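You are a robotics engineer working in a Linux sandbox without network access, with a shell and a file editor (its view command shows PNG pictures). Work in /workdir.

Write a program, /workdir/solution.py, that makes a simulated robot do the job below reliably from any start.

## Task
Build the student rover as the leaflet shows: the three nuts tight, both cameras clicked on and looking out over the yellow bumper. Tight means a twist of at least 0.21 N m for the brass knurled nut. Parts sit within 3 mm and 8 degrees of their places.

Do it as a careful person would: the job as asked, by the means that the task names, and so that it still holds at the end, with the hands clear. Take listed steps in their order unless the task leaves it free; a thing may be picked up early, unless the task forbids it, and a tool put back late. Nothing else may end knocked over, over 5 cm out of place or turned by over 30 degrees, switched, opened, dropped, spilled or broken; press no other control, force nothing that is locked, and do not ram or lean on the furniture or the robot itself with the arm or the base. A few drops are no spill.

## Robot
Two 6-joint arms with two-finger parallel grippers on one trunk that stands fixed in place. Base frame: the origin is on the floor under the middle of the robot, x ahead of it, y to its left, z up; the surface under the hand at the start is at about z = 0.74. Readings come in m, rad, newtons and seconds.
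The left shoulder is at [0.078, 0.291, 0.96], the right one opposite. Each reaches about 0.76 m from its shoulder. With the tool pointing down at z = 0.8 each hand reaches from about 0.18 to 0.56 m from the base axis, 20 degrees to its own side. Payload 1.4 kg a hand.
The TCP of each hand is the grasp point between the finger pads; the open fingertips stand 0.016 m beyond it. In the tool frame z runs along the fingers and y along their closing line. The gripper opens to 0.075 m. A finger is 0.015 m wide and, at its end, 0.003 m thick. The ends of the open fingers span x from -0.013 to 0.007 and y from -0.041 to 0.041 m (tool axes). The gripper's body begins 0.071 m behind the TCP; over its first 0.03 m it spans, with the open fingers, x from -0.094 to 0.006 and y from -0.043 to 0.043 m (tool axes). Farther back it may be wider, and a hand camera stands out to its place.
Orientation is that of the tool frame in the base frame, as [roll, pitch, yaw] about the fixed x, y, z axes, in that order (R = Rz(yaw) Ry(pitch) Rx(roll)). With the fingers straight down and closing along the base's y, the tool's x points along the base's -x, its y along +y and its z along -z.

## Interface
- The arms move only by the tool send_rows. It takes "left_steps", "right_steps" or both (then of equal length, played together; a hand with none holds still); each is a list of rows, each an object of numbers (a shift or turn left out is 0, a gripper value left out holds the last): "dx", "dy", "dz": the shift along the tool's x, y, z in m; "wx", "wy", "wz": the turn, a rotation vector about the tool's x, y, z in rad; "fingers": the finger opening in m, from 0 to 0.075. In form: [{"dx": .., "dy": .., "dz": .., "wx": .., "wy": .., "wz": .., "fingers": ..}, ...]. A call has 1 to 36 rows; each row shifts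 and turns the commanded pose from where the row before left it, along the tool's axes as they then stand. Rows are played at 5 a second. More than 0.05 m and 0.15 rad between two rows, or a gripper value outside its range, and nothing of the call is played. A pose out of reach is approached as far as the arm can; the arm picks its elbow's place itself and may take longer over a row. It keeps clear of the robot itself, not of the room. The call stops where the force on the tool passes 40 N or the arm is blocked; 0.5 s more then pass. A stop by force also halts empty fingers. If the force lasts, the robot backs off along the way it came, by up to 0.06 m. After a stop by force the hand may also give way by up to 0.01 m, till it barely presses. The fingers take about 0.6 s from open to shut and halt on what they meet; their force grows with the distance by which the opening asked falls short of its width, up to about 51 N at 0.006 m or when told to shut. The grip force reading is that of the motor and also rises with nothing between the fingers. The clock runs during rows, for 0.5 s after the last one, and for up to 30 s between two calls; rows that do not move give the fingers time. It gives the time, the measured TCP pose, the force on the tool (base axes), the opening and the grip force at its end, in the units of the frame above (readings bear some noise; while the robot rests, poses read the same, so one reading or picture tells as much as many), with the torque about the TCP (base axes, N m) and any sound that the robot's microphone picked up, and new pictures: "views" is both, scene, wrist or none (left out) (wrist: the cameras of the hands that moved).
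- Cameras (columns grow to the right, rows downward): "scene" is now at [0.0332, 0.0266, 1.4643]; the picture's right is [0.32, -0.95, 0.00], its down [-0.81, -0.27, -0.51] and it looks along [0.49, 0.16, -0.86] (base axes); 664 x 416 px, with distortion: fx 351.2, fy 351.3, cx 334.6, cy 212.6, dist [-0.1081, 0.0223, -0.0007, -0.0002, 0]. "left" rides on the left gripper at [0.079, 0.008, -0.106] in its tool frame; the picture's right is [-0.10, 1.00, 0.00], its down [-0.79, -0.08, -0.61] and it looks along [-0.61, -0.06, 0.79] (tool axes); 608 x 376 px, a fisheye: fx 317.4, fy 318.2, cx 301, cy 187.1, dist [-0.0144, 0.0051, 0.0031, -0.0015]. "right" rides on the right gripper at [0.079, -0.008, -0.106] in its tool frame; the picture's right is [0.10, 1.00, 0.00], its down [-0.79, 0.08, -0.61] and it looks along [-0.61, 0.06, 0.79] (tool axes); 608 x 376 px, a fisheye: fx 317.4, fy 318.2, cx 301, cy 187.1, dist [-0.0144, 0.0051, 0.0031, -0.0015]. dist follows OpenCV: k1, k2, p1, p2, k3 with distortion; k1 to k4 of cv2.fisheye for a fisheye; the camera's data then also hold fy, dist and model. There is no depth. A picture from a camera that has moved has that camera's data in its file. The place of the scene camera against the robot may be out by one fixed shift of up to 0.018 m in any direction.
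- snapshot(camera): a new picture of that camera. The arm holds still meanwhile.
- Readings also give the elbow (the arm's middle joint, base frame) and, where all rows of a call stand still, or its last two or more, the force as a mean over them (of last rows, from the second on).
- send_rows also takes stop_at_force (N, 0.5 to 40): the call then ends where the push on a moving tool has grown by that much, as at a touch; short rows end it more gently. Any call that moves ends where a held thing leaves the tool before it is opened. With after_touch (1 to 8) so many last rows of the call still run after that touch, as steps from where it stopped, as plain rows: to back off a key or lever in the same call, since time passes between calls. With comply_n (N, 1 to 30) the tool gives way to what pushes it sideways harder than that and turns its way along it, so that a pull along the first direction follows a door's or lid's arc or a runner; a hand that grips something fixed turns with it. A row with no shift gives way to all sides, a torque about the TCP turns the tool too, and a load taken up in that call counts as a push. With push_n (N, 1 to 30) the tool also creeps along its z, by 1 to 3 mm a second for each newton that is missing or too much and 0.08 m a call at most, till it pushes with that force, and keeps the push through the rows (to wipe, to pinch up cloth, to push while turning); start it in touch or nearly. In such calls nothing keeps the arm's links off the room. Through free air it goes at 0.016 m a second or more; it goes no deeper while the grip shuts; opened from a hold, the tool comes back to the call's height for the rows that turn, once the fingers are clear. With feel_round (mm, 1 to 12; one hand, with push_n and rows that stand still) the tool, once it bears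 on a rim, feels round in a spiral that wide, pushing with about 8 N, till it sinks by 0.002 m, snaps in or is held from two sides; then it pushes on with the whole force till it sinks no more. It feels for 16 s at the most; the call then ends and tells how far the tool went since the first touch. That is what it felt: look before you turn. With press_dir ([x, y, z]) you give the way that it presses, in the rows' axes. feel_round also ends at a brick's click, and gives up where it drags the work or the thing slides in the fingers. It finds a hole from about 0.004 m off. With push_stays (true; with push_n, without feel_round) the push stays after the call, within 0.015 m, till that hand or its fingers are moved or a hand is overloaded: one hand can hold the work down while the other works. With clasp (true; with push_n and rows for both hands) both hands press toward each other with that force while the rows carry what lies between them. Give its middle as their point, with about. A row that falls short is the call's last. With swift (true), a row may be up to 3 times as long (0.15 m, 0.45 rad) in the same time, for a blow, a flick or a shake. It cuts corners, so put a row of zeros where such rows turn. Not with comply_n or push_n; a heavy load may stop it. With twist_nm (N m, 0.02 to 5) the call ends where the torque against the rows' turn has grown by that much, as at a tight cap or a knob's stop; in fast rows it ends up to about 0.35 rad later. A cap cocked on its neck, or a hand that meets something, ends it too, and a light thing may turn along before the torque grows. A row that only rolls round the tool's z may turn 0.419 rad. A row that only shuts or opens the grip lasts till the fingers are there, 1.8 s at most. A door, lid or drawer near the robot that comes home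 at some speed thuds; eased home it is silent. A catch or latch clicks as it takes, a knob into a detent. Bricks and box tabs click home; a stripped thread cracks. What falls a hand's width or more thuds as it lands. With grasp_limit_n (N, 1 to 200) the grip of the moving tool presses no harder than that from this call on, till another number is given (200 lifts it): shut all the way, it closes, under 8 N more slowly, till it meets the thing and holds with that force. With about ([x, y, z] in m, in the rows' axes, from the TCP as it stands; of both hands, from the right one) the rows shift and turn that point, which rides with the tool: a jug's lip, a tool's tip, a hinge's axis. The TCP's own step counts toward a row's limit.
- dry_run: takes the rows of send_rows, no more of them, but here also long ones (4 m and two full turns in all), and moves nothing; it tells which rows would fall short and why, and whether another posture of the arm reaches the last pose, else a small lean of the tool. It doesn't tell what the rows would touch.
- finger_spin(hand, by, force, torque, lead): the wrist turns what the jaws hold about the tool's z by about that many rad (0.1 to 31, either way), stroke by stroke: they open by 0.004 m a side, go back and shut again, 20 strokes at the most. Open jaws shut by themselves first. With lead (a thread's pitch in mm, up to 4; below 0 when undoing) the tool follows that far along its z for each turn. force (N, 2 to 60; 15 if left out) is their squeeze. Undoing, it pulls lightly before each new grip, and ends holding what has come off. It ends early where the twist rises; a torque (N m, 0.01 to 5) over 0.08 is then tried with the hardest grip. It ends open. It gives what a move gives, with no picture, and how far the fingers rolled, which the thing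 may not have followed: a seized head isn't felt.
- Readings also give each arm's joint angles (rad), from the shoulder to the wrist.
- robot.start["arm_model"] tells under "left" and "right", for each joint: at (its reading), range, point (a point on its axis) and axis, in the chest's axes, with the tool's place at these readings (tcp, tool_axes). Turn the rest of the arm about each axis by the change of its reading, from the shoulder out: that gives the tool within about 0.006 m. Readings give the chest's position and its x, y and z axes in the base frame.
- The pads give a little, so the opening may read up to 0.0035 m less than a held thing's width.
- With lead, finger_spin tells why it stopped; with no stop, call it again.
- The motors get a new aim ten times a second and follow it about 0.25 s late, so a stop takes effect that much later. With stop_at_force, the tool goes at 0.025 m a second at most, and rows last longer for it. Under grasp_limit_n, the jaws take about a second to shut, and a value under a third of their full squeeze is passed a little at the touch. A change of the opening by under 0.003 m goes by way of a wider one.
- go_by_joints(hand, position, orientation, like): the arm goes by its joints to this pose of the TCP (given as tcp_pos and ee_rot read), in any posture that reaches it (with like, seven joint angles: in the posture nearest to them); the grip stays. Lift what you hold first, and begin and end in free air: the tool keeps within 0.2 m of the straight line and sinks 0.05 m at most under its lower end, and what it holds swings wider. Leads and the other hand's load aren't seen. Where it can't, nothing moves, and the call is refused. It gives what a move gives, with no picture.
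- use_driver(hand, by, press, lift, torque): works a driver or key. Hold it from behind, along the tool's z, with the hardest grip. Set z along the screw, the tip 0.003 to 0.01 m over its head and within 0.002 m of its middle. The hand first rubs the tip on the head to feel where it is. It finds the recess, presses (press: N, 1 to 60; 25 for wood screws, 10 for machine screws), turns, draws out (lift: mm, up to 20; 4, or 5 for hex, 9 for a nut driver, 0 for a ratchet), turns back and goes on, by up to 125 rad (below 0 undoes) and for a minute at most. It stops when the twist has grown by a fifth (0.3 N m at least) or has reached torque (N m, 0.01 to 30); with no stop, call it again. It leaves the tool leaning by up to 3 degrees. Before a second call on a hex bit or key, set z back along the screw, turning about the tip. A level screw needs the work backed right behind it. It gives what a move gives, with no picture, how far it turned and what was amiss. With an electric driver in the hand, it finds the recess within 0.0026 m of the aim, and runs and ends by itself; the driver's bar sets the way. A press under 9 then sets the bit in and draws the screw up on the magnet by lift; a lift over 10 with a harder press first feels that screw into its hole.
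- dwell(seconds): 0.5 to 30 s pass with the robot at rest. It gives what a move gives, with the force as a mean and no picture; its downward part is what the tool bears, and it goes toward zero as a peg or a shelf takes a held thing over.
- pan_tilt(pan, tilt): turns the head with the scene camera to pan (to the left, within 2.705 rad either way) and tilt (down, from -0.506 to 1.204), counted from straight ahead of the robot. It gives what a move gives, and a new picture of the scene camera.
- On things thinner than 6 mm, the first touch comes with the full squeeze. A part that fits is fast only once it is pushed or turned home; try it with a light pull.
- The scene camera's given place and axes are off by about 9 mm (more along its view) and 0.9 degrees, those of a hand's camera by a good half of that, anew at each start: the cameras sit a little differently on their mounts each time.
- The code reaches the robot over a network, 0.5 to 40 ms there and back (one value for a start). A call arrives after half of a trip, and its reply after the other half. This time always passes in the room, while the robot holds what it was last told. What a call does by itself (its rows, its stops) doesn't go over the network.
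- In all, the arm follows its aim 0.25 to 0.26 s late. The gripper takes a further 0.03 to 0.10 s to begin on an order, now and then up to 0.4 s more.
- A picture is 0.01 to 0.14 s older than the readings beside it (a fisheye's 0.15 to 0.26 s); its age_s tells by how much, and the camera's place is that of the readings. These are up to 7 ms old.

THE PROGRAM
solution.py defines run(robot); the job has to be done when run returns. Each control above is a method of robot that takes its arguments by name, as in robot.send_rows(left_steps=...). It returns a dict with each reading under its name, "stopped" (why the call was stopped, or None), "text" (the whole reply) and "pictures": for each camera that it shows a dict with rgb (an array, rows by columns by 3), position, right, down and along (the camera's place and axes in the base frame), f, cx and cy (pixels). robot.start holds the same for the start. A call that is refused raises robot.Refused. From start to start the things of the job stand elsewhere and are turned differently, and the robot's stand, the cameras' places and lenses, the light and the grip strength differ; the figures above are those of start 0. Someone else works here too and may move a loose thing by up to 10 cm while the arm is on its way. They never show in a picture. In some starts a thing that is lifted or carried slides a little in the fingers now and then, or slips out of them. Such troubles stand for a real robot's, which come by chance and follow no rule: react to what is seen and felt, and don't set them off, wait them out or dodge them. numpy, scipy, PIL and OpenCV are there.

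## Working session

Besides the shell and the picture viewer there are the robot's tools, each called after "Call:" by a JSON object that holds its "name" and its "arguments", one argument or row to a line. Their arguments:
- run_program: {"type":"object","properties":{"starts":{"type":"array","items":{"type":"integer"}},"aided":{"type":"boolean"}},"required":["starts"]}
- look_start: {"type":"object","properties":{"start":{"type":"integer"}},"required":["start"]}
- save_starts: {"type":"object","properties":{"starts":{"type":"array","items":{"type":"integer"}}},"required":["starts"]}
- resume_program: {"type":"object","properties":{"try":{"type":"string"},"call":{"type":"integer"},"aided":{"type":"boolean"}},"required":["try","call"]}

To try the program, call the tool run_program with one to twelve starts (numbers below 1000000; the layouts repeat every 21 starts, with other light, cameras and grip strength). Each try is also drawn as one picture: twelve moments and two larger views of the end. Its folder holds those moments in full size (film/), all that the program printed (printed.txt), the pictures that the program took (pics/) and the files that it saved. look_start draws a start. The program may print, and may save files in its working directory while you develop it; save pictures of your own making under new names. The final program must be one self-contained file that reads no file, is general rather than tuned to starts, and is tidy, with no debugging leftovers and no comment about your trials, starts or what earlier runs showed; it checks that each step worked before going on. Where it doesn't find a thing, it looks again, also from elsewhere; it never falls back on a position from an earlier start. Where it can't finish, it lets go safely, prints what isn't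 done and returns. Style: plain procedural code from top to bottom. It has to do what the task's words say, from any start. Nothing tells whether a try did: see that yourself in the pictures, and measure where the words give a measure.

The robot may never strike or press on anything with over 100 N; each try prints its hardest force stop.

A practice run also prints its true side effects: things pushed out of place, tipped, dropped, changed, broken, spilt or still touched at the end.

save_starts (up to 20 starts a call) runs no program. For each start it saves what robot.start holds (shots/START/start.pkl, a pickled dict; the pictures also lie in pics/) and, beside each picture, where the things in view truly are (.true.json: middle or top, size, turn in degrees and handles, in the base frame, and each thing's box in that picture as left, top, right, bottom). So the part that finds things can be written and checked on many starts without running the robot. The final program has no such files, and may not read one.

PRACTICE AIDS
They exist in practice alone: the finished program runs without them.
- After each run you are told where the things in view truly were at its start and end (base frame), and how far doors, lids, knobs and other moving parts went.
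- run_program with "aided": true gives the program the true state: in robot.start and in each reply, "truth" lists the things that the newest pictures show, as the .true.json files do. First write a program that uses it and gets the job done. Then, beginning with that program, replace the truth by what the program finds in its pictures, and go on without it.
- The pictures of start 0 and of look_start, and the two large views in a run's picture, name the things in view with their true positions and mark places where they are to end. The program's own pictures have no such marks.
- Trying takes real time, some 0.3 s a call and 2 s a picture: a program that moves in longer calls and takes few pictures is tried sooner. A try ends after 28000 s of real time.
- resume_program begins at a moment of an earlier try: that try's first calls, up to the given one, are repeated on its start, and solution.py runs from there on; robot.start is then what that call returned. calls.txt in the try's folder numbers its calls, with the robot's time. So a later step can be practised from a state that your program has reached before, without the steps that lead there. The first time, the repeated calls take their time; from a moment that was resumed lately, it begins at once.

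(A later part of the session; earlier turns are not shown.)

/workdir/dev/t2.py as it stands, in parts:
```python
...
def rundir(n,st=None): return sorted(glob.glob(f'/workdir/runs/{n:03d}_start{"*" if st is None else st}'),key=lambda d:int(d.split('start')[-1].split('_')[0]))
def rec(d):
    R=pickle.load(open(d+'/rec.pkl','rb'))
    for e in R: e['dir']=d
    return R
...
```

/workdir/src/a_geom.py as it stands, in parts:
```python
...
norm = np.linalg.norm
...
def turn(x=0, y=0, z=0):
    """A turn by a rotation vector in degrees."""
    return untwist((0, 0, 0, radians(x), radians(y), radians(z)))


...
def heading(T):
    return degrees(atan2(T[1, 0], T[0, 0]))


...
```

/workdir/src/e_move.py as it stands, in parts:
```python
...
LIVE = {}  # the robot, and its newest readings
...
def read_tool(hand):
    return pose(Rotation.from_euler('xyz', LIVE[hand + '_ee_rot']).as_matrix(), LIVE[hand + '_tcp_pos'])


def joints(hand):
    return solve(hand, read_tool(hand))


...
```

```bash
cd /workdir && cat src/h_work.py; cat dev/hooks.py dev/x1.py mk.sh
```

```text
# ---------------------------------------------------------------- picking

def in_hand(hand):
    return inv(POSE[hand]) @ place(held(hand))


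def take_hold(hand, name):
    attach('grip#' + hand, hand, shift(z=8))
    attach(name, 'grip#' + hand)


def pick(hand, name, grip, width, start):
    spin, root = inv(place(name)) @ start, chain(name)[-1]
    travel(hand, raised(start @ grip, .04), fingers=OPEN)
    roots = set(neighbours(hand) + [root])
    for height in (.022, 0):
        view = snap(hand)
        measure([view], roots)
        fit([view], things(root), {root: flat(9, 4)}, 150)
        measure([view], roots, guesses=0)
        note('pick look', name, agreement([view], [name]), DRIFT[hand] * 1e3)
        if face_about(view, name) or agreement([view], [name]) < .42:
            raise Trouble(f'the {kind_of(name)} is not as it was seen before')
        T = raised(place(name) @ spin @ grip, height)
        slide(hand, T, .012, fingers=OPEN if height else gape(width), rest=1)
        trim(hand, reach_for(hand, T), T[:3, 3], (1.5, 1.5, 4, 3, 3, 4) if height else (.8, .8, 1.2, 1.2, 1.2, 3))
    note('at grip', gap(T, POSE[hand]) * 1e3)
    play(hand, [slack(hand)], fingers=width + .003, rest=1)
    play(hand, [], fingers=0, rest=4, grasp_limit_n=200)
    view = snap(hand)
    attach(name, None)
    measure([view], roots | {name}, {name: within(1.5, 1.5, .1, .7, .7, 3)})
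    note('gripped', opening(hand) * 1e3, LIVE[hand + '_gripper_force'], agreement([view], [name]), twist(inv(spin @ grip) @ inv(place(name)) @ POSE[hand]) * 1e3)
    if not -.0035 < opening(hand) - width < .002 or opening(hand) < .0008:
        raise Trouble(f'the fingers missed the {kind_of(name)}')
    take_hold(hand, name)
    POSE[name] = POSE[name] @ spin
    slide(hand, raised(POSE[hand], .04), .012, free_air=False)


def look_at_load(hands, roots, loose=None):
    """Measure the part that the first of the hands holds against the things on roots."""
    name, frame = held(hands[0]), 'grip#' + hands[0]
    views = [snap(hand) for hand in hands]
    measure(views, roots + [name], {frame: within(.7, .3, .7, .5, 1.2, .5), **(loose or {})})
    note('load', agreement(views, [name]), agreement(views, things('base')), tally(views, things('base'))[1], twist(shift(z=-8) @ POSE[frame]) * 1e3)
    return views


def let_go(hand, parent):
    name = held(hand)
    play(hand, [slack(hand)], rest=1)
    play(hand, [], fingers=opening(hand) + .013, rest=3)
    attach(name, parent)


def set_down(hand, spot):
    name = held(hand)
    travel(hand, raised(spot @ inv(in_hand(hand)), .025))
    look_at_load([hand], neighbours(hand))
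    slide(hand, raised(spot @ inv(in_hand(hand)), -.003), .008, free_air=False)
    let_go(hand, None)
    POSE[name] = standing(*POSE[name][:2, 3], heading(POSE[name]))
    slide(hand, raised(POSE[hand], .04), .012, free_air=False)


def bring_near(name, ways):
    """Move a part to a free spot from which the left hand can take it to its place."""
    kind = kind_of(name)
    tree = cKDTree(np.vstack([carry(place(other), SKIN[kind_of(other)])[:, :2] for other in loose_things() if other != name]))
    spots = [standing(x, y, yaw) for x in np.arange(.31, .47, .03) for y in np.arange(-.08, .5, .03) for yaw in range(-90, 91, 30)]
    spots = [T for T in spots if tree.query(carry(T, SKIN[kind][::5])[:, :2])[0].min() > .022]
    spots.sort(key=lambda T: norm(T[:2, 3] - (.35, .12)) + abs(heading(T) + 30) / 2000)
    best, count = (np.inf,), 0
    for T in spots:
        onward = best_grip('left', name, T, ways)[0]
        for hand in HANDS if onward < best[0] else ():
            way = best_grip(hand, name, place(name), ways_to_put(hand, name, T, .03))
            if onward + way[0] < best[0]:
                best = onward + way[0], hand, way
        count += best[0] < np.inf
        if count > 8:
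            break
    if best[0] == np.inf:
        return
    _, hand, (_, grip, width, start, spot) = best
    note('bring', name, hand, best[0], 180 - lean(grip), spot[:2, 3], heading(spot))
    park(HANDS[hand == 'left'])
    pick(hand, name, grip, width, start)
    set_down(hand, spot)
    park('right')


def fetch(name, seat):
    """Take a part into the left hand, so that it can go to its seat."""
    ways = ways_to_put('left', name, place('base') @ seat, (PARTS[kind_of(name)]['entry'] + 12) * MM)
    if best_grip('left', name, place(name), ways)[0] > ways[0][0] + 3:
        bring_near(name, ways)
    cost, *way = best_grip('left', name, place(name), ways)
    if not way:
        raise Trouble(f'no grip takes the {kind_of(name)} to its place')
    grip, width, start, goal = way
    note('PLAN', name, cost, degrees(asin(-grip[2, 0])), width * 1e3, heading(start @ grip @ turn(y=180)), heading(goal @ grip @ turn(y=180)))
    pick('left', name, grip, width, start)


# ---------------------------------------------------------------- fitting

def tool_over(seat, height):
    """The left tool's pose that holds its part so many mm over the seat."""
    return place('base') @ seat @ shift(z=height) @ inv(in_hand('left'))


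def offset(name, seat):
    """How far a part is from its seat, in mm."""
    return gap(place('base') @ seat, place(name))[:3] / MM


def watch(seat, entry):
    """Bring the right hand's camera to look at a seat from the side."""
    x, y, z = (place('base') @ seat)[:3, 3]
    T = standing(x - .1, POSE['base'][1, 3] - .25, 0, max(.97, z + entry * MM + .07)) @ pointing(66, 38)
    travel('right', tool_at('right', overhead('right', T, T[2, 3])))


def line_up(name, seat, eyes):
    """Steer the part by sight till it hangs just over where it enters; returns the joints' way in from there."""
    part = PARTS[kind_of(name)]
    down = np.eye(6)[1] * MM / (norm((place(name)[:3, 3] - FOOT['left'])[:2]) - .02)
    for count in range(7):
        views = look_at_load(eyes, ['base'])
        if evidence(views, things('base')) < -5:
            raise Trouble('the rover is not where it was')
        touch = reach_for('left', tool_over(seat, part['entry']))
        note('hover', count, offset(name, seat) - (0, 0, part['entry']), gap(place('base') @ seat, place(name))[3:] * 57.3)
        if count == 0:
            steer('left', [joints('left') * (1 - s) + (touch - 6 * down) * s for s in eased(1)])
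        if trim('left', touch - 5 * down, place(name)[:3, 3], part['tolerance'], 3, .005) == 0 and count:
            break
        play('left', [], rest=1)
    start = joints('left')
    start[1] = touch[1]
    return [start + down * mm for mm in (-2, 0, 2)]


def swing(seat, angle, sink=0.0, pace=7.5, **options):
    """Turn the left hand about the upright through a seat."""
    axis, start = place('base') @ seat, POSE['left']
    steer('left', [reach_for('left', axis @ turn(z=angle * s) @ shift(z=-sink * s) @ inv(axis) @ start)
                   for s in eased(abs(angle) / pace)], free_air=False, rest=1, **options)


def enter(name, seat, eyes):
    """Lower the part into or onto what takes it; returns whether it went in."""
    kind, entry = kind_of(name), PARTS[kind_of(name)]['entry']
    path = line_up(name, seat, eyes)
    T = moved(tool_at('left', path[-1]), DRIFT['left'])
    steer('left', path + line('left', T, raised(T, -min(9, entry - 2) * MM), .005), free_air=False, rest=2)
    look_at_load(eyes, ['base'])
    note('ENGAGE', name, offset(name, seat) - (0, 0, entry), LIVE['left_contact_force'])
    if kind == 'nut':
        tree = surroundings('left', name, place(name))
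        swing(seat, -sweep('left', place('base') @ seat @ shift(z=entry), inv(in_hand('left')), tree, -1), 4, twist_nm=.4)
        slide('left', raised(POSE['left'], .006), free_air=False, rest=2)
        look_at_load(eyes, ['base'])
        note('PULL', offset(name, seat), LIVE['left_contact_force'])
        return offset(name, seat)[2] < entry + 2
    return offset(name, seat)[2] < entry - (1.5 if 'camera' in kind else 4)


def insert(name, seat, watched):
    """Carry the held part to its seat and get it started there; returns the seat as turned for this grip."""
    kind, entry, goal = kind_of(name), PARTS[kind_of(name)]['entry'], place('base') @ seat
    cost, goal = way_to_put('left', kind, goal, (entry + 8) * MM, inv(in_hand('left')), opening('left') - .003,
                            surroundings('left', name, goal))
    note('insert', cost)
    seat = inv(place('base')) @ goal
    for attempt in range(3):
        eyes = HANDS if watched or attempt else HANDS[:1]
        travel('left', tool_over(seat, entry + 14))
        if len(eyes) > 1:
            watch(seat, entry)
        if enter(name, seat, eyes):
            return seat, eyes
        slide('left', raised(POSE['left'], (entry + 12 - offset(name, seat)[2]) * MM), .008, free_air=False)
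    raise Trouble(f'the {kind} did not go in')


def push_home(name, seat, eyes):
    kind = kind_of(name)
    lowest = max(0, 116 - in_hand('left')[2, 3] / MM + 52 / POSE['left'][2, 2]) if kind == 'short post' else -2
    slide('left', tool_over(seat, lowest), .008, free_air=False, rest=2)
    for force in () if lowest > 0 else (10, 16, 22, 28, 34) if 'camera' in kind else (10, 20) if kind in ('mast', 'crossbar') else (8,):
        press('left', place(name)[:3, 3], force)
        look_at_load(eyes, ['base'])
        note('PRESS', force, offset(name, seat), LIVE['left_contact_force'], HEARD)
        if any('click' in sound for sound in HEARD):
            break
    if 'black' in kind or 'mast' in kind:
        press('left', place(name)[:3, 3], -7)
        look_at_load(eyes, ['base'])
        note('PULL', offset(name, seat), LIVE['left_contact_force'], HEARD)
        slide('left', tool_over(seat, lowest), .008, free_air=False, rest=2)
    let_go('left', 'base')
    POSE[name] = seat
    slide('left', raised(POSE['left'], .015) @ shift(z=-20), .012, free_air=False, rest=1)
    views = [snap(hand) for hand in eyes]
    measure(views, ['base'], {name: within(1, 1, 3, 1, 1, 1)})
    note('SEATED', name, agreement(views, [name]), offset(name, seat), twist(inv(seat) @ POSE[name])[3:] * 57.3)
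    POSE[name] = seat


def tighten(name, seat):
    """Screw a started nut down, stroke by stroke, till it resists."""
    grip, tree, stops = inv(in_hand('left')), surroundings('left', name, place(name)), 0
    grip = pose(grip[:3, :3], (0, 0, .011)) @ shift(z=-10)
    left, right = (sweep('left', place('base') @ seat @ shift(z=4), grip, tree, sense) for sense in (1, -1))
    note('sweep', left, right)
    for stroke in range(int(3200 / (left + right)) + 4):
        height = np.clip(offset(name, seat)[2], 0, 8)
        let_go('left', 'base')
        POSE[name] = seat @ shift(z=height)
        if stops == 2:
            break
        now = heading(inv(place('base') @ seat) @ POSE['left'] @ inv(grip))
        steer('left', [reach_for('left', place(name) @ turn(z=now + (left - now) * s) @ grip) for s in eased(abs(left - now) / 7.5)], rest=2)
        view = snap('left')
        measure([view], ['base'], {name: within(.3, .3, 1, .5, .5, 1)})
        height = offset(name, seat)[2]
        note('stroke', stroke, offset(name, seat), agreement([view], [name]), gap(place(name) @ turn(z=left) @ grip, POSE['left']) * 1e3)
        play('left', [slack('left')], fingers=0, rest=5, grasp_limit_n=30)
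        take_hold('left', name)
        try:
            swing(seat, -left - right, (left + right) / 360 * 1.25, 7.5 if height > 1.3 else 2, twist_nm=.3)
        except Trouble:
            note('STOP', LIVE['stopped'], heading(inv(place('base') @ seat) @ POSE['left'] @ inv(grip)) - left, LIVE['left_ft_torque'], HEARD)
            stops += 1
    slide('left', raised(POSE['left'], .015) @ shift(z=-20), .012, free_air=False, rest=1)


def install(name, seat, attempt):
    if held('left') != name:
        fetch(name, seat)
    checkpoint('picked ' + name)
    HEARD.clear()
    seat, eyes = insert(name, seat, attempt or name in ('top deck', 'crossbar', 'white camera', 'black camera'))
    if kind_of(name) == 'nut':
        park('right')
        tighten(name, seat)
    else:
        push_home(name, seat, eyes)
    park('right')
    checkpoint('put ' + name)


def recover(name, seat, trouble):
    """After a mishap, free the hands and see again where things are."""
    missing = []
    for hand in HANDS:
        load = held(hand)
        play(hand, [slack(hand)], rest=5)
        if load and ('left the tool' in str(trouble) or opening(hand) < .0008):
            attach(load, None)
            missing.append(load)
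            note('DROPPED', load, POSE[load][:3, 3] * 1e3, offset(load, seat))
            snap(hand)
        rise = .025
        if not held(hand):
            play(hand, [], fingers=opening(hand) + .013, rest=2)
        elif norm(offset(load, seat)[:2]) < 8:
            rise = max(.01, (PARTS[kind_of(name)]['entry'] + 12 - offset(load, seat)[2]) * MM)
        if POSE[hand][2, 3] < 1.08:
            steer(hand, [overhead(hand, POSE[hand], POSE[hand][2, 3] + rise * s) for s in eased(rise / .01)], free_air=False)
    take_stock(missing)

# ---- dev hooks
import pickle, time, traceback
REC=[]
def _state(): return dict(POSE=dict(POSE),PARENT=dict(PARENT),BIAS=dict(BIAS),DRIFT=dict(DRIFT),LIVE={k:v for k,v in LIVE.items() if k not in('robot','pictures','truth','arm_model')})
def _thin(v):
    d={k:x for k,x in v.items() if k not in('rgb','smooth')}; d['sum']=int(np.asarray(v['rgb'],np.int64).sum()); return d
def note(*a):
    s=' '.join(str(np.round(x,2)) if isinstance(x,(float,np.ndarray,np.floating)) else str(x) for x in a)
    REC.append(dict(what='note',text=s,t=LIVE.get('time_s'),call=_calls[0]))
_calls=[0]
_as_view=as_view
def as_view(p,c):
    v=_as_view(p,c); v['call']=_calls[0]; return v
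class _Robot:
    def __init__(s,r): s._r=r; s.start=r.start; s.Refused=r.Refused
    def __getattr__(s,n):
        def f(**k):
            _calls[0]+=1; r=getattr(s._r,n)(**k)
            if n!='snapshot': REC.append(dict(what='call',name=n,call=_calls[0],opts={a:b for a,b in k.items() if 'steps' not in a},aim=dict(AIM),reply={a:b for a,b in r.items() if a!='pictures'}))
            elif 'truth' in r: REC.append(dict(what='truth',truth=r['truth'],call=_calls[0]))
            return r
        return f
def _wrap(n,views=False):
    f=globals()[n]
    def g(*a,**k):
        e=dict(what=n,args=(([_thin(v) for v in a[0]],)+a[1:] if views else a),kw=k,before=_state(),call=_calls[0],t=LIVE.get('time_s'))
        try:
            e['result']=f(*a,**k); return e['result']
        finally:
            e['after']=_state(); REC.append(e)
    globals()[n]=g
_find=find
def find(view,name,*a,**k):
    e=dict(what='find',args=([_thin(view)],name)+a,kw=k,before=_state(),call=_calls[0]); e['result']=_find(view,name,*a,**k); e['after']=_state(); REC.append(e); return e['result']
_wrap('measure',True); _wrap('take_bearings'); _wrap('steer'); _wrap('trim')
_SAVE=('POSE','PARENT','BIAS','DRIFT','AIM','LEAD','KICK','SIGHTS')
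def checkpoint(tag):
    import copy
    REC.append(dict(what='check',tag=tag,call=_calls[0],state=copy.deepcopy({k:globals()[k] for k in _SAVE}))); note('CHECK',tag,'cpu',round(time.process_time()),'real',round(time.time()-_t0))
def restore(robot,st):
    for k,v in st.items(): globals()[k].clear(); globals()[k].update(v)
    LIVE['robot']=robot; take_in(robot.start)
def run(robot):
    global _t0
    _t0=time.time(); np.set_printoptions(suppress=True,linewidth=200,precision=2)
    try: experiment(_Robot(robot))
    except BaseException as err: note('CRASH',[(f.name,f.lineno) for f in traceback.extract_tb(err.__traceback__)][2:],repr(err))
    checkpoint('end'); pickle.dump(REC,open('rec.pkl','wb'))
def experiment(robot):
    survey(robot); checkpoint('survey')
    for name,seat in STEPS:
        for attempt in range(3):
            try:
                install(name,seat,attempt); break
            except Trouble as t:
                note('TROUBLE',name,t,[f.name for f in traceback.extract_tb(t.__traceback__)][2:])
                if attempt==2 or ('nut' in name and norm(offset(name,seat))<10): raise
                recover(name,seat,t)
#!/bin/sh
# usage: mk.sh experiment
cd /workdir; cat src/*.py dev/hooks.py dev/$1.py > solution.py; python3 -m py_compile solution.py
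```

```bash
cd /workdir && ls; ls runs 2>/dev/null | tail -12; cat dev/r.py dev/n.py dev/nut.py dev/st.py; ls dev; df -h . | tail -1
```

```text
__pycache__
dev
mk.sh
pics
runs
shots
solution.py
src
start0
017_start13
017_start18
017_start6
017_start9
018_start18
018_start23
018_start24
018_start25
018_start26
018_start28
018_start30
018_start31
# r.py run regex [width]: notes over all starts of a run
import sys; sys.argv[0]='n.py'
exec(open('/workdir/dev/t2.py').read())
import re
for d in rundir(int(sys.argv[1])):
    print('==',d.split('start')[-1])
    for e in rec(d):
        if e['what']=='note' and re.search(sys.argv[2],e['text']): print(e['call'],re.sub(r'\[ ','[',re.sub(' +',' ',re.sub(r'\[[^\]]*\]',lambda m:re.sub(r'(\.\d)\d',r'\1',m.group(0)),e['text']))).replace("'",'').replace('; the commanded pose is now the measured one','')[:int((sys.argv+[170])[3])])
exec(open('/workdir/dev/t2.py').read())
import re
n,st=int(sys.argv[1]),int(sys.argv[2]); a,b=(int(sys.argv[4]),int(sys.argv[5])) if len(sys.argv)>4 else (0,1e9)
for e in rec(rundir(n,st)[0]):
    if e['what']=='note' and re.search(sys.argv[3],e['text']) and a<=e['call']<=b: print(e['call'],re.sub(r'\[ ','[',re.sub(' +',' ',re.sub(r'\[[^\]]*\]',lambda m:re.sub(r'(\.\d)\d',r'\1',m.group(0)),e['text']))))
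import sys; sys.argv[0]='n.py'
exec(open('/workdir/dev/t2.py').read())
import re
n,st,a,b=map(int,sys.argv[1:5]); tr=None; last=0
for e in rec(rundir(n,st)[0]):
    if e['what']=='truth': tr=e['truth']
    if e['what']=='call' and 'left_tcp_pos' in e['reply']: p=np.array(e['reply']['left_tcp_pos'])
    if e['what']=='note' and a<=e['call']<=b and re.search(sys.argv[5],e['text']):
        N=sorted([t for t in tr if 'nut' in t['name']],key=lambda t:norm(t['centre']-p)); B=[t for t in tr if 'base' in t['name']]
        s=re.sub(r'\[ ','[',re.sub(' +',' ',re.sub(r'\[[^\]]*\]',lambda m:re.sub(r'(\.\d)\d',r'\1',m.group(0)),e['text']))); s=re.sub(r'\(left.*one','',s)
        print(e['call'],s[:90],'| N',N and (N[0]['centre'],round((last-N[0]['yaw'])%360)),'B',B and (B[0]['centre'][:2],B[0]['yaw'])); last=N[0]['yaw'] if N else 0
# st.py run start tag : embed a checkpoint in solution.py
import sys,glob,pickle,base64,zlib
d=sorted(glob.glob(f'/workdir/runs/{int(sys.argv[1]):03d}_start{sys.argv[2]}*'),key=len)[0]
e=[e for e in pickle.load(open(d+'/rec.pkl','rb')) if e['what']=='check' and e['tag']==sys.argv[3]][-1]
open('/workdir/solution.py','a').write(f"\nimport base64,zlib\nSTATE=pickle.loads(zlib.decompress(base64.b64decode({base64.b64encode(zlib.compress(pickle.dumps(e['state'])))!r})))\n_calls[0]={e['call']}\n")
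print(d,'call',e['call'])
armerr.pkl
armfit.py
c.py
cam.py
cams4.pkl
dims.json
dims.py
dims1.json
e2.py
e3.py
e4.py
e5.py
f.py
hooks.py
kin.py
mounts.pkl
mounts2.pkl
mv0.py
n.py
nut.py
p.py
pm.py
r.py
shape.py
st.py
t2.py
tl.py
track.py
v.py
x1.py
x2.py
x3.py
x4.py
/dev/vda        252G  3.0G   79G   4% /
```

```bash
cd /workdir; cat dev/t2.py; python3 dev/n.py 18 25 'CHECK' | tr '\n' ';' | sed 's/CHECK //g'; ls runs/018_start25 | head -20
```

```text
# offline tools on top of src/
import glob,pickle,time,json,sys,os
for _f in sorted(glob.glob('/workdir/src/*.py')): exec(compile(open(_f).read(),_f,'exec'))
np.set_printoptions(suppress=True,linewidth=200,precision=2)
def mont(ims,n,out='/tmp/m.png',s=1):
    ims=[cv2.resize(np.ascontiguousarray(i),None,fx=s,fy=s,interpolation=cv2.INTER_CUBIC if s>1 else cv2.INTER_AREA) for i in ims]
    H=max(i.shape[0] for i in ims);W=max(i.shape[1] for i in ims)
    ims=[np.pad(i,((0,H-i.shape[0]),(0,W-i.shape[1]),(0,0))) for i in ims]
    while len(ims)%n: ims.append(ims[0]*0)
    cv2.imwrite(out,np.vstack([np.hstack(ims[i:i+n]) for i in range(0,len(ims),n)])[:,:,::-1])
def lab(im,t):
    im=np.ascontiguousarray(im).copy(); cv2.putText(im,str(t),(5,18),0,.55,(255,0,255),2); return im
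def overlay(view,names,s=3,crop=True,gam=.7,pad=15,draw=True):
    im=cv2.resize((255*(view['rgb']/255.)**gam).astype(np.uint8),None,fx=s,fy=s,interpolation=cv2.INTER_CUBIC)
    E=edges(view,names)
    if E:
        w,c=match(view,E,2); k=(c*np.exp(-w**2/2)).argmax(1); w,c=w[range(len(k)),k],c[range(len(k)),k]
        if draw:
          for uv,ww,cc in zip(E['uv'],w,c):
            cv2.circle(im,tuple((((uv+.5)*s-.5)*16).round().astype(int)),12,(0,255,0) if cc>.2 and abs(ww)<.8 else (255,0,0),-1,cv2.LINE_AA,4)
    if crop is True and E:
        a=(np.maximum(E['uv'].min(0)-pad,0)*s).astype(int); b=((E['uv'].max(0)+pad)*s).astype(int); im=im[a[1]:b[1],a[0]:b[0]]
    elif crop is not False and crop is not True:
        uv=project(view,carry(inv(place(view['frame'])),crop)); a=(np.maximum(uv-pad,0)*s).astype(int); b=(np.maximum(uv+pad,5)*s).astype(int); im=im[a[1]:b[1],a[0]:b[0]]
        if im.size==0: im=np.zeros((9,9,3),np.uint8)
    return im[::-1,::-1] if view['model']=='fisheye' else im
def scat(series,title='',W=300,H=260,xl=None,yl=None):
    im=np.full((H,W,3),255,np.uint8); al=np.vstack([np.c_[x,y] for x,y in series])
    xl=xl or (al[:,0].min(),al[:,0].max()); yl=yl or (al[:,1].min(),al[:,1].max())
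    f=lambda x,y:(int(10+(x-xl[0])/(xl[1]-xl[0]+1e-9)*(W-20)),int(H-20-(y-yl[0])/(yl[1]-yl[0]+1e-9)*(H-40)))
    cv2.line(im,f(xl[0],0),f(xl[1],0),(180,)*3);cv2.line(im,f(0,yl[0]),f(0,yl[1]),(180,)*3)
    for (x,y),c in zip(series,[(255,0,0),(0,0,255),(0,160,0),(200,120,0),(160,0,160),(0,160,160)]*5):
        for a,b in zip(x,y): cv2.circle(im,f(a,b),2,c,-1)
    cv2.putText(im,f'{title} x{xl[0]:.3g}..{xl[1]:.3g} y{yl[0]:.3g}..{yl[1]:.3g}',(2,12),0,.4,(0,0,0)); im[:,-1]=0; im[-1]=0
    return im
def given(p): return pose(Rotation.from_matrix(np.array([p['right'],p['down'],p['along']]).T).as_matrix(),p['position'])
KIND={'round drive base':'base','blue battery pack':'battery','short black post':'short post','long silver post':'long post','plywood deck':'plywood deck','mini computer':'computer','black top deck':'top deck','mast rod':'mast','red crossbar':'crossbar','brass knurled nut':'nut'}
def truth_poses(truth):
    return [(KIND.get(t['name'],t['name']),standing(*t['centre'][:2],t.get('yaw',-90)+90,t['foot_top_z'][0])@shift(-4.5 if 'deck' in t['name'] else 0)) for t in truth]
def rundir(n,st=None): return sorted(glob.glob(f'/workdir/runs/{n:03d}_start{"*" if st is None else st}'),key=lambda d:int(d.split('start')[-1].split('_')[0]))
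def rec(d):
    R=pickle.load(open(d+'/rec.pkl','rb'))
    for e in R: e['dir']=d
    return R
def setstate(s):
    for k,v in s.items(): globals()[k].clear(); globals()[k].update(v)
def fatten(v,d):
    cam=v['frame'].split()[0]; fs=glob.glob(f'{d}/pics/*_{cam}.png'); off=_OFF.get(d,0)
    for f in sorted(fs,key=lambda f:abs(int(os.path.basename(f).split('_')[0])-v['call']-off)):
        im=cv2.imread(f)[...,::-1]
        if int(im.astype(np.int64).sum())==v['sum']:
            _OFF[d]=int(os.path.basename(f).split('_')[0])-v['call']; return as_view(dict(v,rgb=im),cam)
_OFF={}
def views_of(e): return [fatten(v,e['dir']) for v in e['args'][0]]
def notes(d,pat=''):
    for e in rec(d):
        if e['what']=='note' and pat in e['text']: print(e['call'],e['t'],e['text'])
def note(*a): print(*a)
U=np.array([1e3]*3+[57.3]*3)
if os.path.exists('/tmp/m.png') and 'n.py' not in sys.argv[0]: os.remove('/tmp/m.png')
34 survey cpu 25 real 115;46 picked short post#0 cpu 26 real 137;68 put short post#0 cpu 28 real 181;79 picked short post#1 cpu 29 real 201;99 put short post#1 cpu 31 real 240;111 picked short post#2 cpu 32 real 263;131 put short post#2 cpu 33 real 305;146 picked battery#0 cpu 35 real 331;176 put battery#0 cpu 39 real 388;191 picked battery#1 cpu 40 real 407;220 put battery#1 cpu 44 real 461;231 picked plywood deck cpu 47 real 481;274 put plywood deck cpu 51 real 559;288 picked long post#0 cpu 52 real 580;307 put long post#0 cpu 53 real 624;321 picked long post#1 cpu 54 real 646;337 put long post#1 cpu 56 real 694;349 picked long post#2 cpu 57 real 714;375 put long post#2 cpu 59 real 777;393 picked computer cpu 61 real 806;426 put computer cpu 65 real 883;440 picked top deck cpu 67 real 911;467 put top deck cpu 71 real 987;478 picked nut#0 cpu 74 real 1011;625 put nut#0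 cpu 83 real 1824;638 picked nut#1 cpu 85 real 1844;750 put nut#1 cpu 92 real 2616;765 picked nut#2 cpu 94 real 2637;866 put nut#2 cpu 102 real 3376;879 picked black camera cpu 103 real 3391;940 put black camera cpu 116 real 3575;954 picked mast#0 cpu 117 real 3599;987 put mast#0 cpu 122 real 3705;1003 picked mast#1 cpu 123 real 3727;1031 put mast#1 cpu 128 real 3822;1045 picked crossbar cpu 130 real 3844;1086 put crossbar cpu 136 real 3942;1099 picked white camera cpu 138 real 3963;1159 put white camera cpu 148 real 4129;1159 end cpu 148 real 4129;calls.txt
film
film.png
pics
printed.txt
rec.pkl
solution.py
```

```bash
cd /workdir && python3 dev/nut.py 18 25 0 2000 'stroke|STOP|sweep|PULL|PLAN nut'
```

```text
467 PLAN nut#0 2.28 25.0 27.0 -19.5 -7.75 | N ([0.353, 0.044, 0.748], 194) B ([0.485, 0.219], -97.0)
494 PULL [-0.1 1.3 7.6] [-12.7, 0.6, -5.6] | N ([0.543, 0.212, 0.917], 49) B ([0.485, 0.219], -97.0)
494 sweep 50 60 | N ([0.543, 0.212, 0.917], 0) B ([0.485, 0.219], -97.0)
498 stroke 0 [-0.3 0.3 7.5] 0.58 [-0.3 1.1 -0.3 -10.3 14.2 -10.0] | N ([0.543, 0.212, 0.917], 359) B ([0.485, 0.219], -97.0)
504 stroke 1 [-0.1 0.1 7.0] 0.57 [-0.1 1.6 0.3 -5.4 11.4 -0.5] | N ([0.543, 0.212, 0.917], 109) B ([0.485, 0.219], -97.0)
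510 stroke 2 [-0.2 0.1 6.7] 0.59 [0.2 1.4 0.5 -3.6 5.5 -0.2] | N ([0.543, 0.212, 0.916], 109) B ([0.485, 0.219], -97.0)
516 stroke 3 [-0.2 0.2 6.3] 0.56 [0.6 0.7 0.8 -0.9 7.2 2.5] | N ([0.543, 0.212, 0.916], 109) B ([0.485, 0.219], -97.0)
522 stroke 4 [-0.2 0.1 5.9] 0.54 [-0.0 1.0 -0.3 2.1 3.2 -0.3] | N ([0.543, 0.212, 0.916], 110) B ([0.485, 0.219], -97.0)
528 stroke 5 [-0.2 0.1 5.5] 0.55 [-0.6 0.4 -0.1 0.4 1.2 5.1] | N ([0.543, 0.212, 0.915], 110) B ([0.485, 0.219], -97.0)
534 stroke 6 [-0.2 0.1 5.2] 0.55 [0.5 0.3 0.5 -2.4 3.3 2.0] | N ([0.543, 0.212, 0.915], 108) B ([0.485, 0.219], -97.0)
540 stroke 7 [-0.1 0.1 4.8] 0.55 [0.0 -0.3 0.6 -3.5 5.3 -0.9] | N ([0.543, 0.212, 0.914], 111) B ([0.485, 0.219], -97.0)
546 stroke 8 [-0.2 0.1 4.4] 0.57 [0.0 0.9 -0.0 5.6 1.5 7.0] | N ([0.543, 0.212, 0.914], 109) B ([0.485, 0.219], -97.0)
552 stroke 9 [-0.1 0.1 4.0] 0.58 [-1.0 0.2 0.3 -3.3 8.0 -3.4] | N ([0.543, 0.212, 0.914], 109) B ([0.485, 0.219], -97.0)
558 stroke 10 [-0.2 0.1 3.6] 0.57 [0.8 -1.0 0.7 -1.4 3.3 1.1 ] | N ([0.543, 0.212, 0.913], 110) B ([0.485, 0.219], -97.0)
564 stroke 11 [-0.2 0.1 3.3 ] 0.59 [0.4 -1.0 0.8 -0.4 7.3 2.7] | N ([0.543, 0.212, 0.913], 109) B ([0.485, 0.219], -97.0)
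570 stroke 12 [-0.1 0.1 2.8] 0.57 [0.6 -0.8 1.1 3.6 1.3 -0.5] | N ([0.543, 0.212, 0.913], 108) B ([0.485, 0.219], -97.0)
576 stroke 13 [-0.2 0.1 2.5] 0.57 [0.2 -0.2 -0.5 -2.4 9.0 -0.7] | N ([0.543, 0.212, 0.912], 110) B ([0.485, 0.219], -97.0)
582 stroke 14 [-0.2 0.1 2.1] 0.58 [0.6 -0.7 0.7 -0.0 9.0 1.3] | N ([0.543, 0.212, 0.912], 108) B ([0.485, 0.219], -97.0)
588 stroke 15 [-0.2 0.1 1.7] 0.55 [0.5 -0.6 0.1 2.3 9. 2.1] | N ([0.543, 0.212, 0.911], 110) B ([0.485, 0.219], -97.0)
594 stroke 16 [-0.2 0.1 1.3] 0.57 [0.6 -0.7 0.9 -3.2 4.4 -2.4] | N ([0.543, 0.212, 0.911], 108) B ([0.485, 0.219], -97.0)
600 stroke 17 [-0.2 0.1 1. ] 0.59 [-0.0 -0.9 1.4 -1.0 4.0 10.6] | N ([0.543, 0.212, 0.911], 109) B ([0.485, 0.219], -97.0)
607 stroke 18 [-0.1 0.1 0.5] 0.52 [-0.0 -0.8 1.0 0.6 2.7 -0.5] | N ([0.543, 0.212, 0.91], 111) B ([0.485, 0.219], -97.0)
614 stroke 19 [-0.2 0.1 0.2] 0.58 [0.2 -0.4 0.6 -5.0 5.4 -1.2] | N ([0.543, 0.212, 0.91], 108) B ([0.485, 0.219], -97.0)
616 STOP stopped in row 30  -52.85 [0.0, 0.0, -0.0] [] | N ([0.543, 0.212, 0.91], 0) B ([0.485, 0.219], -97.0)
620 stroke 20 [-0.1 0.0 0.1] 0.53 [0.4 0.3 0.4 -6.6 2.0 10.6] | N ([0.543, 0.212, 0.91], 44) B ([0.485, 0.219], -97.0)
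622 STOP stopped in row 14  -20.45 [0.2, 0.0, 0.0] [] | N ([0.543, 0.212, 0.91], 0) B ([0.485, 0.219], -97.0)
625 PLAN nut#1 1.15 15.0 27.0 -49.5 -7.86 | N ([0.543, 0.212, 0.91], 0) B ([0.485, 0.219], -97.0)
665 PULL [-0.2 -0.3 6.6] [-7.3, 0.0, -7.5] | N ([0.543, 0.212, 0.91], 1) B ([0.485, 0.219], -97.0)
665 sweep 90 100 | N ([0.543, 0.212, 0.91], 0) B ([0.485, 0.219], -97.0)
669 stroke 0 [-0.1 0.0 7.1] 0.48 [-1.1 -3.0 -1.3 -6.2 14.6 -19.6] | N ([0.543, 0.212, 0.91], 0) B ([0.485, 0.219], -97.0)
675 stroke 1 [-0.0 0.0 6.4] 0.48 [-0.8 -2.1 -1.0 -1.9 5.3 -10.1 ] | N ([0.543, 0.212, 0.91], 0) B ([0.485, 0.219], -97.0)
681 stroke 2 [0.0 -0.0 5.9] 0.49 [-0.7 -0.8 -0.6 -1.0 5.0 -5.6] | N ([0.543, 0.212, 0.91], 0) B ([0.485, 0.219], -97.0)
687 stroke 3 [-0.0 0.0 5.1 ] 0.45 [-1.0 -1.4 -1.1 -0.5 5.6 -5.9] | N ([0.543, 0.212, 0.91], 0) B ([0.485, 0.219], -97.0)
693 stroke 4 [-0.0 -0.0 4.5] 0.52 [-1.1 -1.4 -1.5 -1.5 0.1 -7.8 ] | N ([0.543, 0.212, 0.91], 0) B ([0.485, 0.219], -97.0)
699 stroke 5 [-0.0 0.0 3.8] 0.52 [-0.3 -1.5 -1.3 0.6 -1.3 -6.3] | N ([0.543, 0.212, 0.91], 0) B ([0.485, 0.219], -97.0)
705 stroke 6 [-0.0 -0.0 3.2] 0.49 [-0.7 -1.7 -1.1 -1.1 3.2 -3.6] | N ([0.543, 0.212, 0.91], 0) B ([0.485, 0.219], -97.0)
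711 stroke 7 [-0.0 -0. 2.6] 0.52 [-1.3 -1.9 -1.6 1.4 1.0 -5.3] | N ([0.543, 0.212, 0.91], 0) B ([0.485, 0.219], -97.0)
717 stroke 8 [-0.0 0.0 1.9] 0.52 [-1.2 -1.9 -1.9 0.2 4.0 -4.0] | N ([0.543, 0.212, 0.91], 0) B ([0.485, 0.219], -97.0)
723 stroke 9 [-0.0 -0.0 1.3 ] 0.54 [-1.3 -3.1 -1.4 0.7 1.9 -4.2] | N ([0.543, 0.212, 0.91], 0) B ([0.485, 0.219], -97.0)
731 stroke 10 [-0.0 -0. 0.6 ] 0.52 [-1.2 -4.6 -1.2 -2.7 -1.5 -9.5] | N ([0.543, 0.212, 0.91], 0) B ([0.485, 0.219], -97.0)
739 stroke 11 [0. -0.0 0.1] 0.52 [-3.4 -5.5 -2.2 -4.9 4.1 -5.7] | N ([0.543, 0.212, 0.91], 0) B ([0.485, 0.219], -97.0)
741 STOP stopped in row 10  -13.21 [0.0, 0.0, -0.0] [] | N ([0.543, 0.212, 0.91], 0) B ([0.485, 0.219], -97.0)
745 stroke 12 [0.0 0. 0.0] 0.53 [-0.2 -1.2 0.0 -3.9 2.7 1.5] | N ([0.543, 0.212, 0.91], 0) B ([0.485, 0.219], -97.0)
747 STOP stopped in row 10  -14.04 [0.0, -0.0, -0.0] [] | N ([0.543, 0.212, 0.91], 0) B ([0.485, 0.219], -97.0)
750 PLAN nut#2 1.2 15.0 27.0 -39.87 -17.54 | N ([0.543, 0.212, 0.91], 0) B ([0.485, 0.219], -97.0)
782 PULL [-0.1 -0.6 6.7] [-9.5, 4.5, -9.5] | N ([0.543, 0.212, 0.91], 0) B ([0.485, 0.219], -97.0)
782 sweep 80 100 | N ([0.543, 0.212, 0.91], 0) B ([0.485, 0.219], -97.0)
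786 stroke 0 [0.1 -0.1 7.3] 0.72 [-2. -1.7 0.3 -6.9 18.5 -13.6] | N ([0.543, 0.212, 0.91], 0) B ([0.485, 0.219], -97.0)
792 stroke 1 [0.1 -0.1 6.6] 0.72 [-0.3 -1.4 -0.2 -3.9 2.7 -3.2] | N ([0.543, 0.212, 0.91], 0) B ([0.485, 0.219], -97.0)
798 stroke 2 [0.0 -0.1 6.1] 0.71 [-0.9 -1.7 0.3 -5.6 0.4 -8.2] | N ([0.543, 0.212, 0.91], 0) B ([0.485, 0.219], -97.0)
804 stroke 3 [0.1 -0.1 5.4] 0.71 [-0.6 -1.6 0.0 -5.9 4.3 -6.2] | N ([0.543, 0.212, 0.91], 0) B ([0.485, 0.219], -97.0)
810 stroke 4 [0.1 -0.1 4.8 ] 0.73 [-1.7 -1.9 0.5 -8.2 1.8 -5.4] | N ([0.543, 0.212, 0.91], 0) B ([0.485, 0.219], -97.0)
816 stroke 5 [0.1 -0.1 4.2] 0.71 [0.3 -1.4 0.2 -9.1 1.8 -10.2] | N ([0.543, 0.212, 0.91], 0) B ([0.485, 0.219], -97.0)
822 stroke 6 [0.1 -0.2 3.6 ] 0.72 [-1.4 -2.1 0.1 -6.0 2.2 -8.2] | N ([0.543, 0.212, 0.91], 0) B ([0.485, 0.219], -97.0)
828 stroke 7 [0.0 -0.1 2.9] 0.71 [-1.0 -1.0 -0. -4.5 3.8 -9.5] | N ([0.543, 0.212, 0.91], 0) B ([0.485, 0.219], -97.0)
834 stroke 8 [0.1 -0.2 2.3] 0.71 [-1.5 -1.3 -0.5 -2.8 2.4 -5.3] | N ([0.543, 0.212, 0.91], 0) B ([0.485, 0.219], -97.0)
840 stroke 9 [0.0 -0.1 1.7] 0.69 [-1.3 -1.3 -0.6 -5.8 5.6 -10.3] | N ([0.543, 0.212, 0.91], 0) B ([0.485, 0.219], -97.0)
846 stroke 10 [0.1 -0.2 1.1] 0.72 [-1.2 -1.6 0.0 -6.5 6.0 -11.6] | N ([0.543, 0.212, 0.91], 0) B ([0.485, 0.219], -97.0)
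854 stroke 11 [0.1 -0.1 0.4] 0.71 [-1.4 -2.7 -0.4 -6.1 -4.9 -2.3] | N ([0.543, 0.212, 0.91], 0) B ([0.485, 0.219], -97.0)
857 STOP stopped in row 36  -137.35 [0.0, 0.0, -0.0] [] | N ([0.543, 0.212, 0.91], 0) B ([0.485, 0.219], -97.0)
861 stroke 12 [0.1 -0.2 0.2] 0.72 [0.0 -0.1 0.3 -2.7 -0.0 4.4] | N ([0.543, 0.212, 0.91], 0) B ([0.485, 0.219], -97.0)
863 STOP stopped in row 10  -13.32 [0.0, 0.0, -0.1] [] | N ([0.543, 0.212, 0.91], 0) B ([0.485, 0.219], -97.0)
932 PULL [0.4 0.0 1.0] [1.5, -0.4, 1.0] [] | N ([0.543, 0.212, 0.91], 0) B ([0.485, 0.219], -97.0)
982 PULL [0.9 -0.6 2.4] [-3.4, 0.8, -1.1] [] | N ([0.543, 0.212, 0.91], 0) B ([0.485, 0.219], -97.0)
1026 PULL [0.1 0.2 1.3] [-2.7, 0.7, 0.0] [] | N ([0.543, 0.212, 0.91], 0) B ([0.485, 0.219], -97.0)
```

```bash
cd /workdir && cat > dev/tq.py <<'E'
import sys; sys.argv[0]='n.py'
exec(open('/workdir/dev/t2.py').read())
n,st,a,b=map(int,sys.argv[1:5]); tr=None; last=0
for e in rec(rundir(n,st)[0]):
    if e['what']=='truth' and a<=e['call']<=b:
        N=sorted([t for t in e['truth'] if 'nut' in t['name']],key=lambda t:norm(t['centre']-p))
        if N and norm(N[0]['centre']-p)<.04: print('   nut',N[0]['centre'],N[0]['yaw'],round((last-N[0]['yaw'])%360,1)); last=N[0]['yaw']
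    if e['what']=='call' and 'left_tcp_pos' in e['reply']:
        r=e['reply']; p=np.array(r['left_tcp_pos']); LIVE.update(r)
        if a<=e['call']<=b and r['left_gripper_force']>5:
            q=joints('left'); print(e['call'],'w%.1f g%.0f'%(r['left_width']*1e3,r['left_gripper_force']),'hd %.1f'%heading(read_tool('left')@turn(y=180)),r['left_ft_torque'],r['left_contact_force'],((e['aim']['left']-q)*1e3).round().astype(int),(r['stopped'] or '')[:18])
E
python3 dev/n.py 18 28 'CHECK|TROUB|STOP' | tail -12; python3 dev/n.py 18 31 'CHECK|TROUB|STOP' | tail -8
```

```text
531 CHECK picked nut#0 cpu 87 real 1123
635 STOP stopped in row 21 (left hand): the torque grew by the amount asked; the commanded pose is now the measured one -35.77 [-0.0, -0.1, 0.0] []
641 STOP stopped in row 8 (left hand): the torque grew by the amount asked; the commanded pose is now the measured one -10.1 [0.1, 0.0, -0.0] []
644 CHECK put nut#0 cpu 95 real 1934
659 CHECK picked nut#1 cpu 97 real 1955
751 STOP stopped in row 28 (left hand): the held thing left the tool; the commanded pose is now the measured one -49.86 [-0.0, -0.0, -0.0] []
824 CHECK put nut#1 cpu 106 real 3048
836 CHECK picked nut#2 cpu 109 real 3074
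895 TROUBLE nut#2 the nut did not go in ['insert']
908 TROUBLE nut#2 the nut is not as it was seen before ['fetch', 'pick']
917 TROUBLE nut#2 the nut is not as it was seen before ['fetch', 'pick']
917 CHECK end cpu 123 real 3267
716 STOP stopped in row 31 (left hand): the torque grew by the amount asked; the commanded pose is now the measured one -53.41 [0.0, 0.0, -0.1] []
719 CHECK put nut#0 cpu 90 real 2304
733 CHECK picked nut#1 cpu 93 real 2326
815 STOP stopped in row 13 (left hand): the held thing left the tool; the commanded pose is now the measured one -163.21 [-0.0, 0.0, -0.0] []
888 CHECK put nut#1 cpu 102 real 3486
902 CHECK picked nut#2 cpu 105 real 3510
934 TROUBLE nut#2 the left arm stopped: out of reach ['tighten', 'g', 'steer', 'play', 'check_stop']
936 CHECK end cpu 109 real 3623
```

```bash
cd /workdir && python3 dev/tq.py 18 28 715 790; python3 dev/tq.py 18 31 685 719
```

```text
717 w26.8 g27 hd 103.6 [0.0, 0.01, -0.01] [2.8, 0.1, 1.1] [ 3 -7  6  2  2  2] 
718 w26.8 g27 hd -106.1 [-0.04, 0.21, 0.07] [5.2, 0.1, -1.1] [ -2 -21  12  10 -14  17] 
719 w26.8 g27 hd -106.2 [-0.01, 0.2, 0.05] [2.6, -0.2, -0.3] [ 1 -6  3 -2 -2 -2] 
723 w26.8 g27 hd 103.4 [0.1, -0.14, -0.02] [0.5, -1.1, 0.3] [ 1 -6  4  1  2 -2] 
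724 w26.8 g27 hd 33.9 [0.16, 0.21, 0.09] [6.9, -0.2, 3.0] [ -53  -36   32  180  263 2407] 
725 w26.8 g27 hd -37.2 [-0.14, 0.11, 0.07] [6.8, 0.5, 0.4] [ -14  -17    6  202   69 1221] 
726 w26.8 g27 hd -106.6 [-0.06, 0.2, 0.07] [3.3, 0.0, -2.4] [-6 -9 -3 23 -5  9] 
727 w26.8 g27 hd -106.8 [-0.02, 0.2, 0.06] [3.1, -0.3, -1.9] [ -6 -10  -3  22  -5   6] 
728 w26.8 g27 hd -106.7 [-0.03, 0.29, 0.06] [7.1, 0.1, 1.6] [-1 -6  2  2  1 -1] 
732 w26.6 g28 hd 104.0 [0.04, 0.09, 0.0] [6.9, -0.3, 1.1] [ 1 -4  2 11  4  1] 
733 w26.6 g27 hd 34.3 [0.21, 0.21, 0.09] [-2.3, -1.1, -0.1] [ -66  -18    6  213  248 2390] 
734 w26.6 g27 hd -37.0 [0.09, -0.1, 0.08] [-3.3, -1.5, 0.9] [ -25  -19    8  206   41 1205] 
735 w26.6 g28 hd -106.1 [-0.08, 0.24, 0.09] [8.6, -0.5, -0.7] [-12 -12   2  18 -30   1] 
736 w26.6 g27 hd -106.3 [-0.09, 0.19, 0.13] [8.3, -1.3, -0.4] [-11 -12   1  18 -28  -2] 
737 w26.6 g27 hd -106.2 [0.07, 0.25, 0.04] [6.4, -1.6, 0.1] [-4 -6  3 -3 -5 -3] 
741 w26.5 g27 hd 104.0 [0.06, 0.12, 0.09] [7.0, -0.3, 0.2] [-7 -2 -2 11  1 -5] 
742 w26.3 g26 hd 34.5 [0.13, 0.18, 0.11] [-5.0, -1.3, 0.1] [ -94  -49   48  186  230 2367] 
743 w26.3 g26 hd -36.8 [0.15, -0.06, 0.13] [5.9, -1.1, -1.7] [ -34  -53   56  172   38 1196] 
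744 w26.3 g26 hd -104.3 [-0.06, -0.06, 0.46] [7.7, -1.5, -1.0] [-12 -18  13  10 -39  31] 
745 w26.3 g26 hd -104.5 [-0.08, 0.0, 0.4] [6.1, -0.8, -1.2] [-13 -18  12  10 -39  28] 
746 w26.3 g26 hd -104.3 [0.12, 0.11, 0.06] [3.0, -2.1, -2.3] [-4 -5  1 -4 -4 -2] 
750 w26.6 g27 hd 104.0 [0.06, 0.03, 0.11] [2.9, -1.1, 0.0] [-6 -5  2 -4 -2 -2] 
752 w0.0 g42 hd 54.9 [0.05, 0.0, -0.03] [0.7, 0.3, 0.1] [ 0 -7  4 -9  1  7] 
765 w0.0 g43 hd 105.1 [0.03, -0.01, -0.01] [-3.6, 0.7, -2.9] [  1  -7   7 -21  -5   3] 
766 w0.0 g42 hd 36.2 [0.02, 0.05, 0.08] [7.3, 2.0, 2.1] [   6   -1   30  154  133 2476] 
767 w0.0 g42 hd -35.0 [0.05, -0.05, 0.06] [3.3, 0.3, 0.5] [  14   14   11  105  -10 1247] 
768 w0.0 g43 hd -103.9 [-0.03, -0.01, 0.07] [-5.3, -2.8, -2.1] [  5   0  41 -46 -17  28] 
769 w0.0 g42 hd -104.0 [-0.03, -0.04, 0.07] [-5.7, -1.6, -2.6] [  5  -1  42 -47 -17  26] 
770 w0.0 g43 hd -103.7 [0.03, -0.07, -0.06] [-5.8, -0.4, -3.1] [  3  -6  40 -44  -1   6] 
   nut [0.521, 0.193, 0.91] -17.0 17.0
688 w26.9 g28 hd 33.9 [-0.04, -0.02, -0.01] [-2.8, 2.0, 0.6] [-4 -1  0 -1 -3 -1] 
689 w26.9 g27 hd -33.2 [-0.01, -0.04, 0.11] [-5.9, 1.3, 1.0] [  20  115 -194  221  206  734] 
690 w26.9 g28 hd -72.7 [0.0, 0.18, 0.18] [-12.4, 1.3, -0.2] [ -3  28 -29  19   7  18] 
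691 w26.9 g27 hd -72.7 [0.12, 0.04, 0.0] [-3.9, -0.5, 1.1] [-3 -1  0 -1 -2 -2] 
   nut [0.521, 0.193, 0.91] -126.0 109.0
695 w26.6 g28 hd 34.0 [-0.1, -0.09, 0.07] [0.4, 0.3, 0.4] [ -5   6 -15  14  -7   0] 
696 w26.2 g28 hd -31.1 [0.06, -0.08, 0.52] [-9.9, -0.4, 0.8] [  18  130 -221  248  197  767] 
697 w26.4 g30 hd -70.3 [0.02, 0.12, 0.63] [-11.2, -0.5, -0.1] [ -2  30 -31  28  -1  60] 
698 w26.4 g30 hd -70.3 [0.05, 0.08, 0.08] [-0.5, -1.0, 0.5] [-2  2 -7  2 -2 -2] 
   nut [0.521, 0.193, 0.91] -170.0 44.0
702 w26.9 g27 hd 34.3 [-0.05, -0.2, 0.0] [-3.9, 2.5, 0.2] [ -6   6 -14  12  -5  -1] 
703 w26.4 g28 hd 19.3 [0.12, 0.06, 0.03] [1.9, -0.6, 0.6] [  43  107 -178  191  502 1645] stopped in row 11 
704 w26.4 g28 hd 19.2 [0.04, 0.03, 0.0] [1.3, 0.0, 1.5] [-2 -5  8 -6 -2 -1] 
   nut [0.521, 0.193, 0.91] -170.0 0.0
708 w27.1 g27 hd 34.1 [-0.07, -0.1, 0.01] [-3.1, 1.0, 0.3] [ -4   5 -11   7  -4   1] 
709 w26.6 g29 hd -31.2 [-0.18, 0.0, 0.34] [-4.6, 1.1, 0.6] [  28  129 -221  275  201  776] 
710 w25.2 g27 hd -73.9 [0.06, -0.11, 0.03] [-11.3, -1.2, 0.0] [ 15  24 -19  43 -21  18] 
711 w25.2 g27 hd -74.1 [-0.06, -0.06, -0.12] [-2.9, 0.0, 0.4] [ 0  3 -7  5 -6 -1] 
   nut [0.521, 0.193, 0.91] -172.0 2.0
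715 w27.1 g28 hd 34.0 [-0.16, -0.11, -0.04] [-4.7, 1.5, -0.4] [-3 -1  1 -4  0  1] 
716 w26.6 g29 hd -18.6 [0.05, 0.05, -0.14] [1.5, -0.4, 0.4] [  35  123 -211  276  294  994] stopped in row 31 
717 w26.6 g29 hd -18.6 [-0.06, 0.07, -0.14] [4.5, -0.8, 1.1] [-2 -3  3 -2 -1  0] 
```

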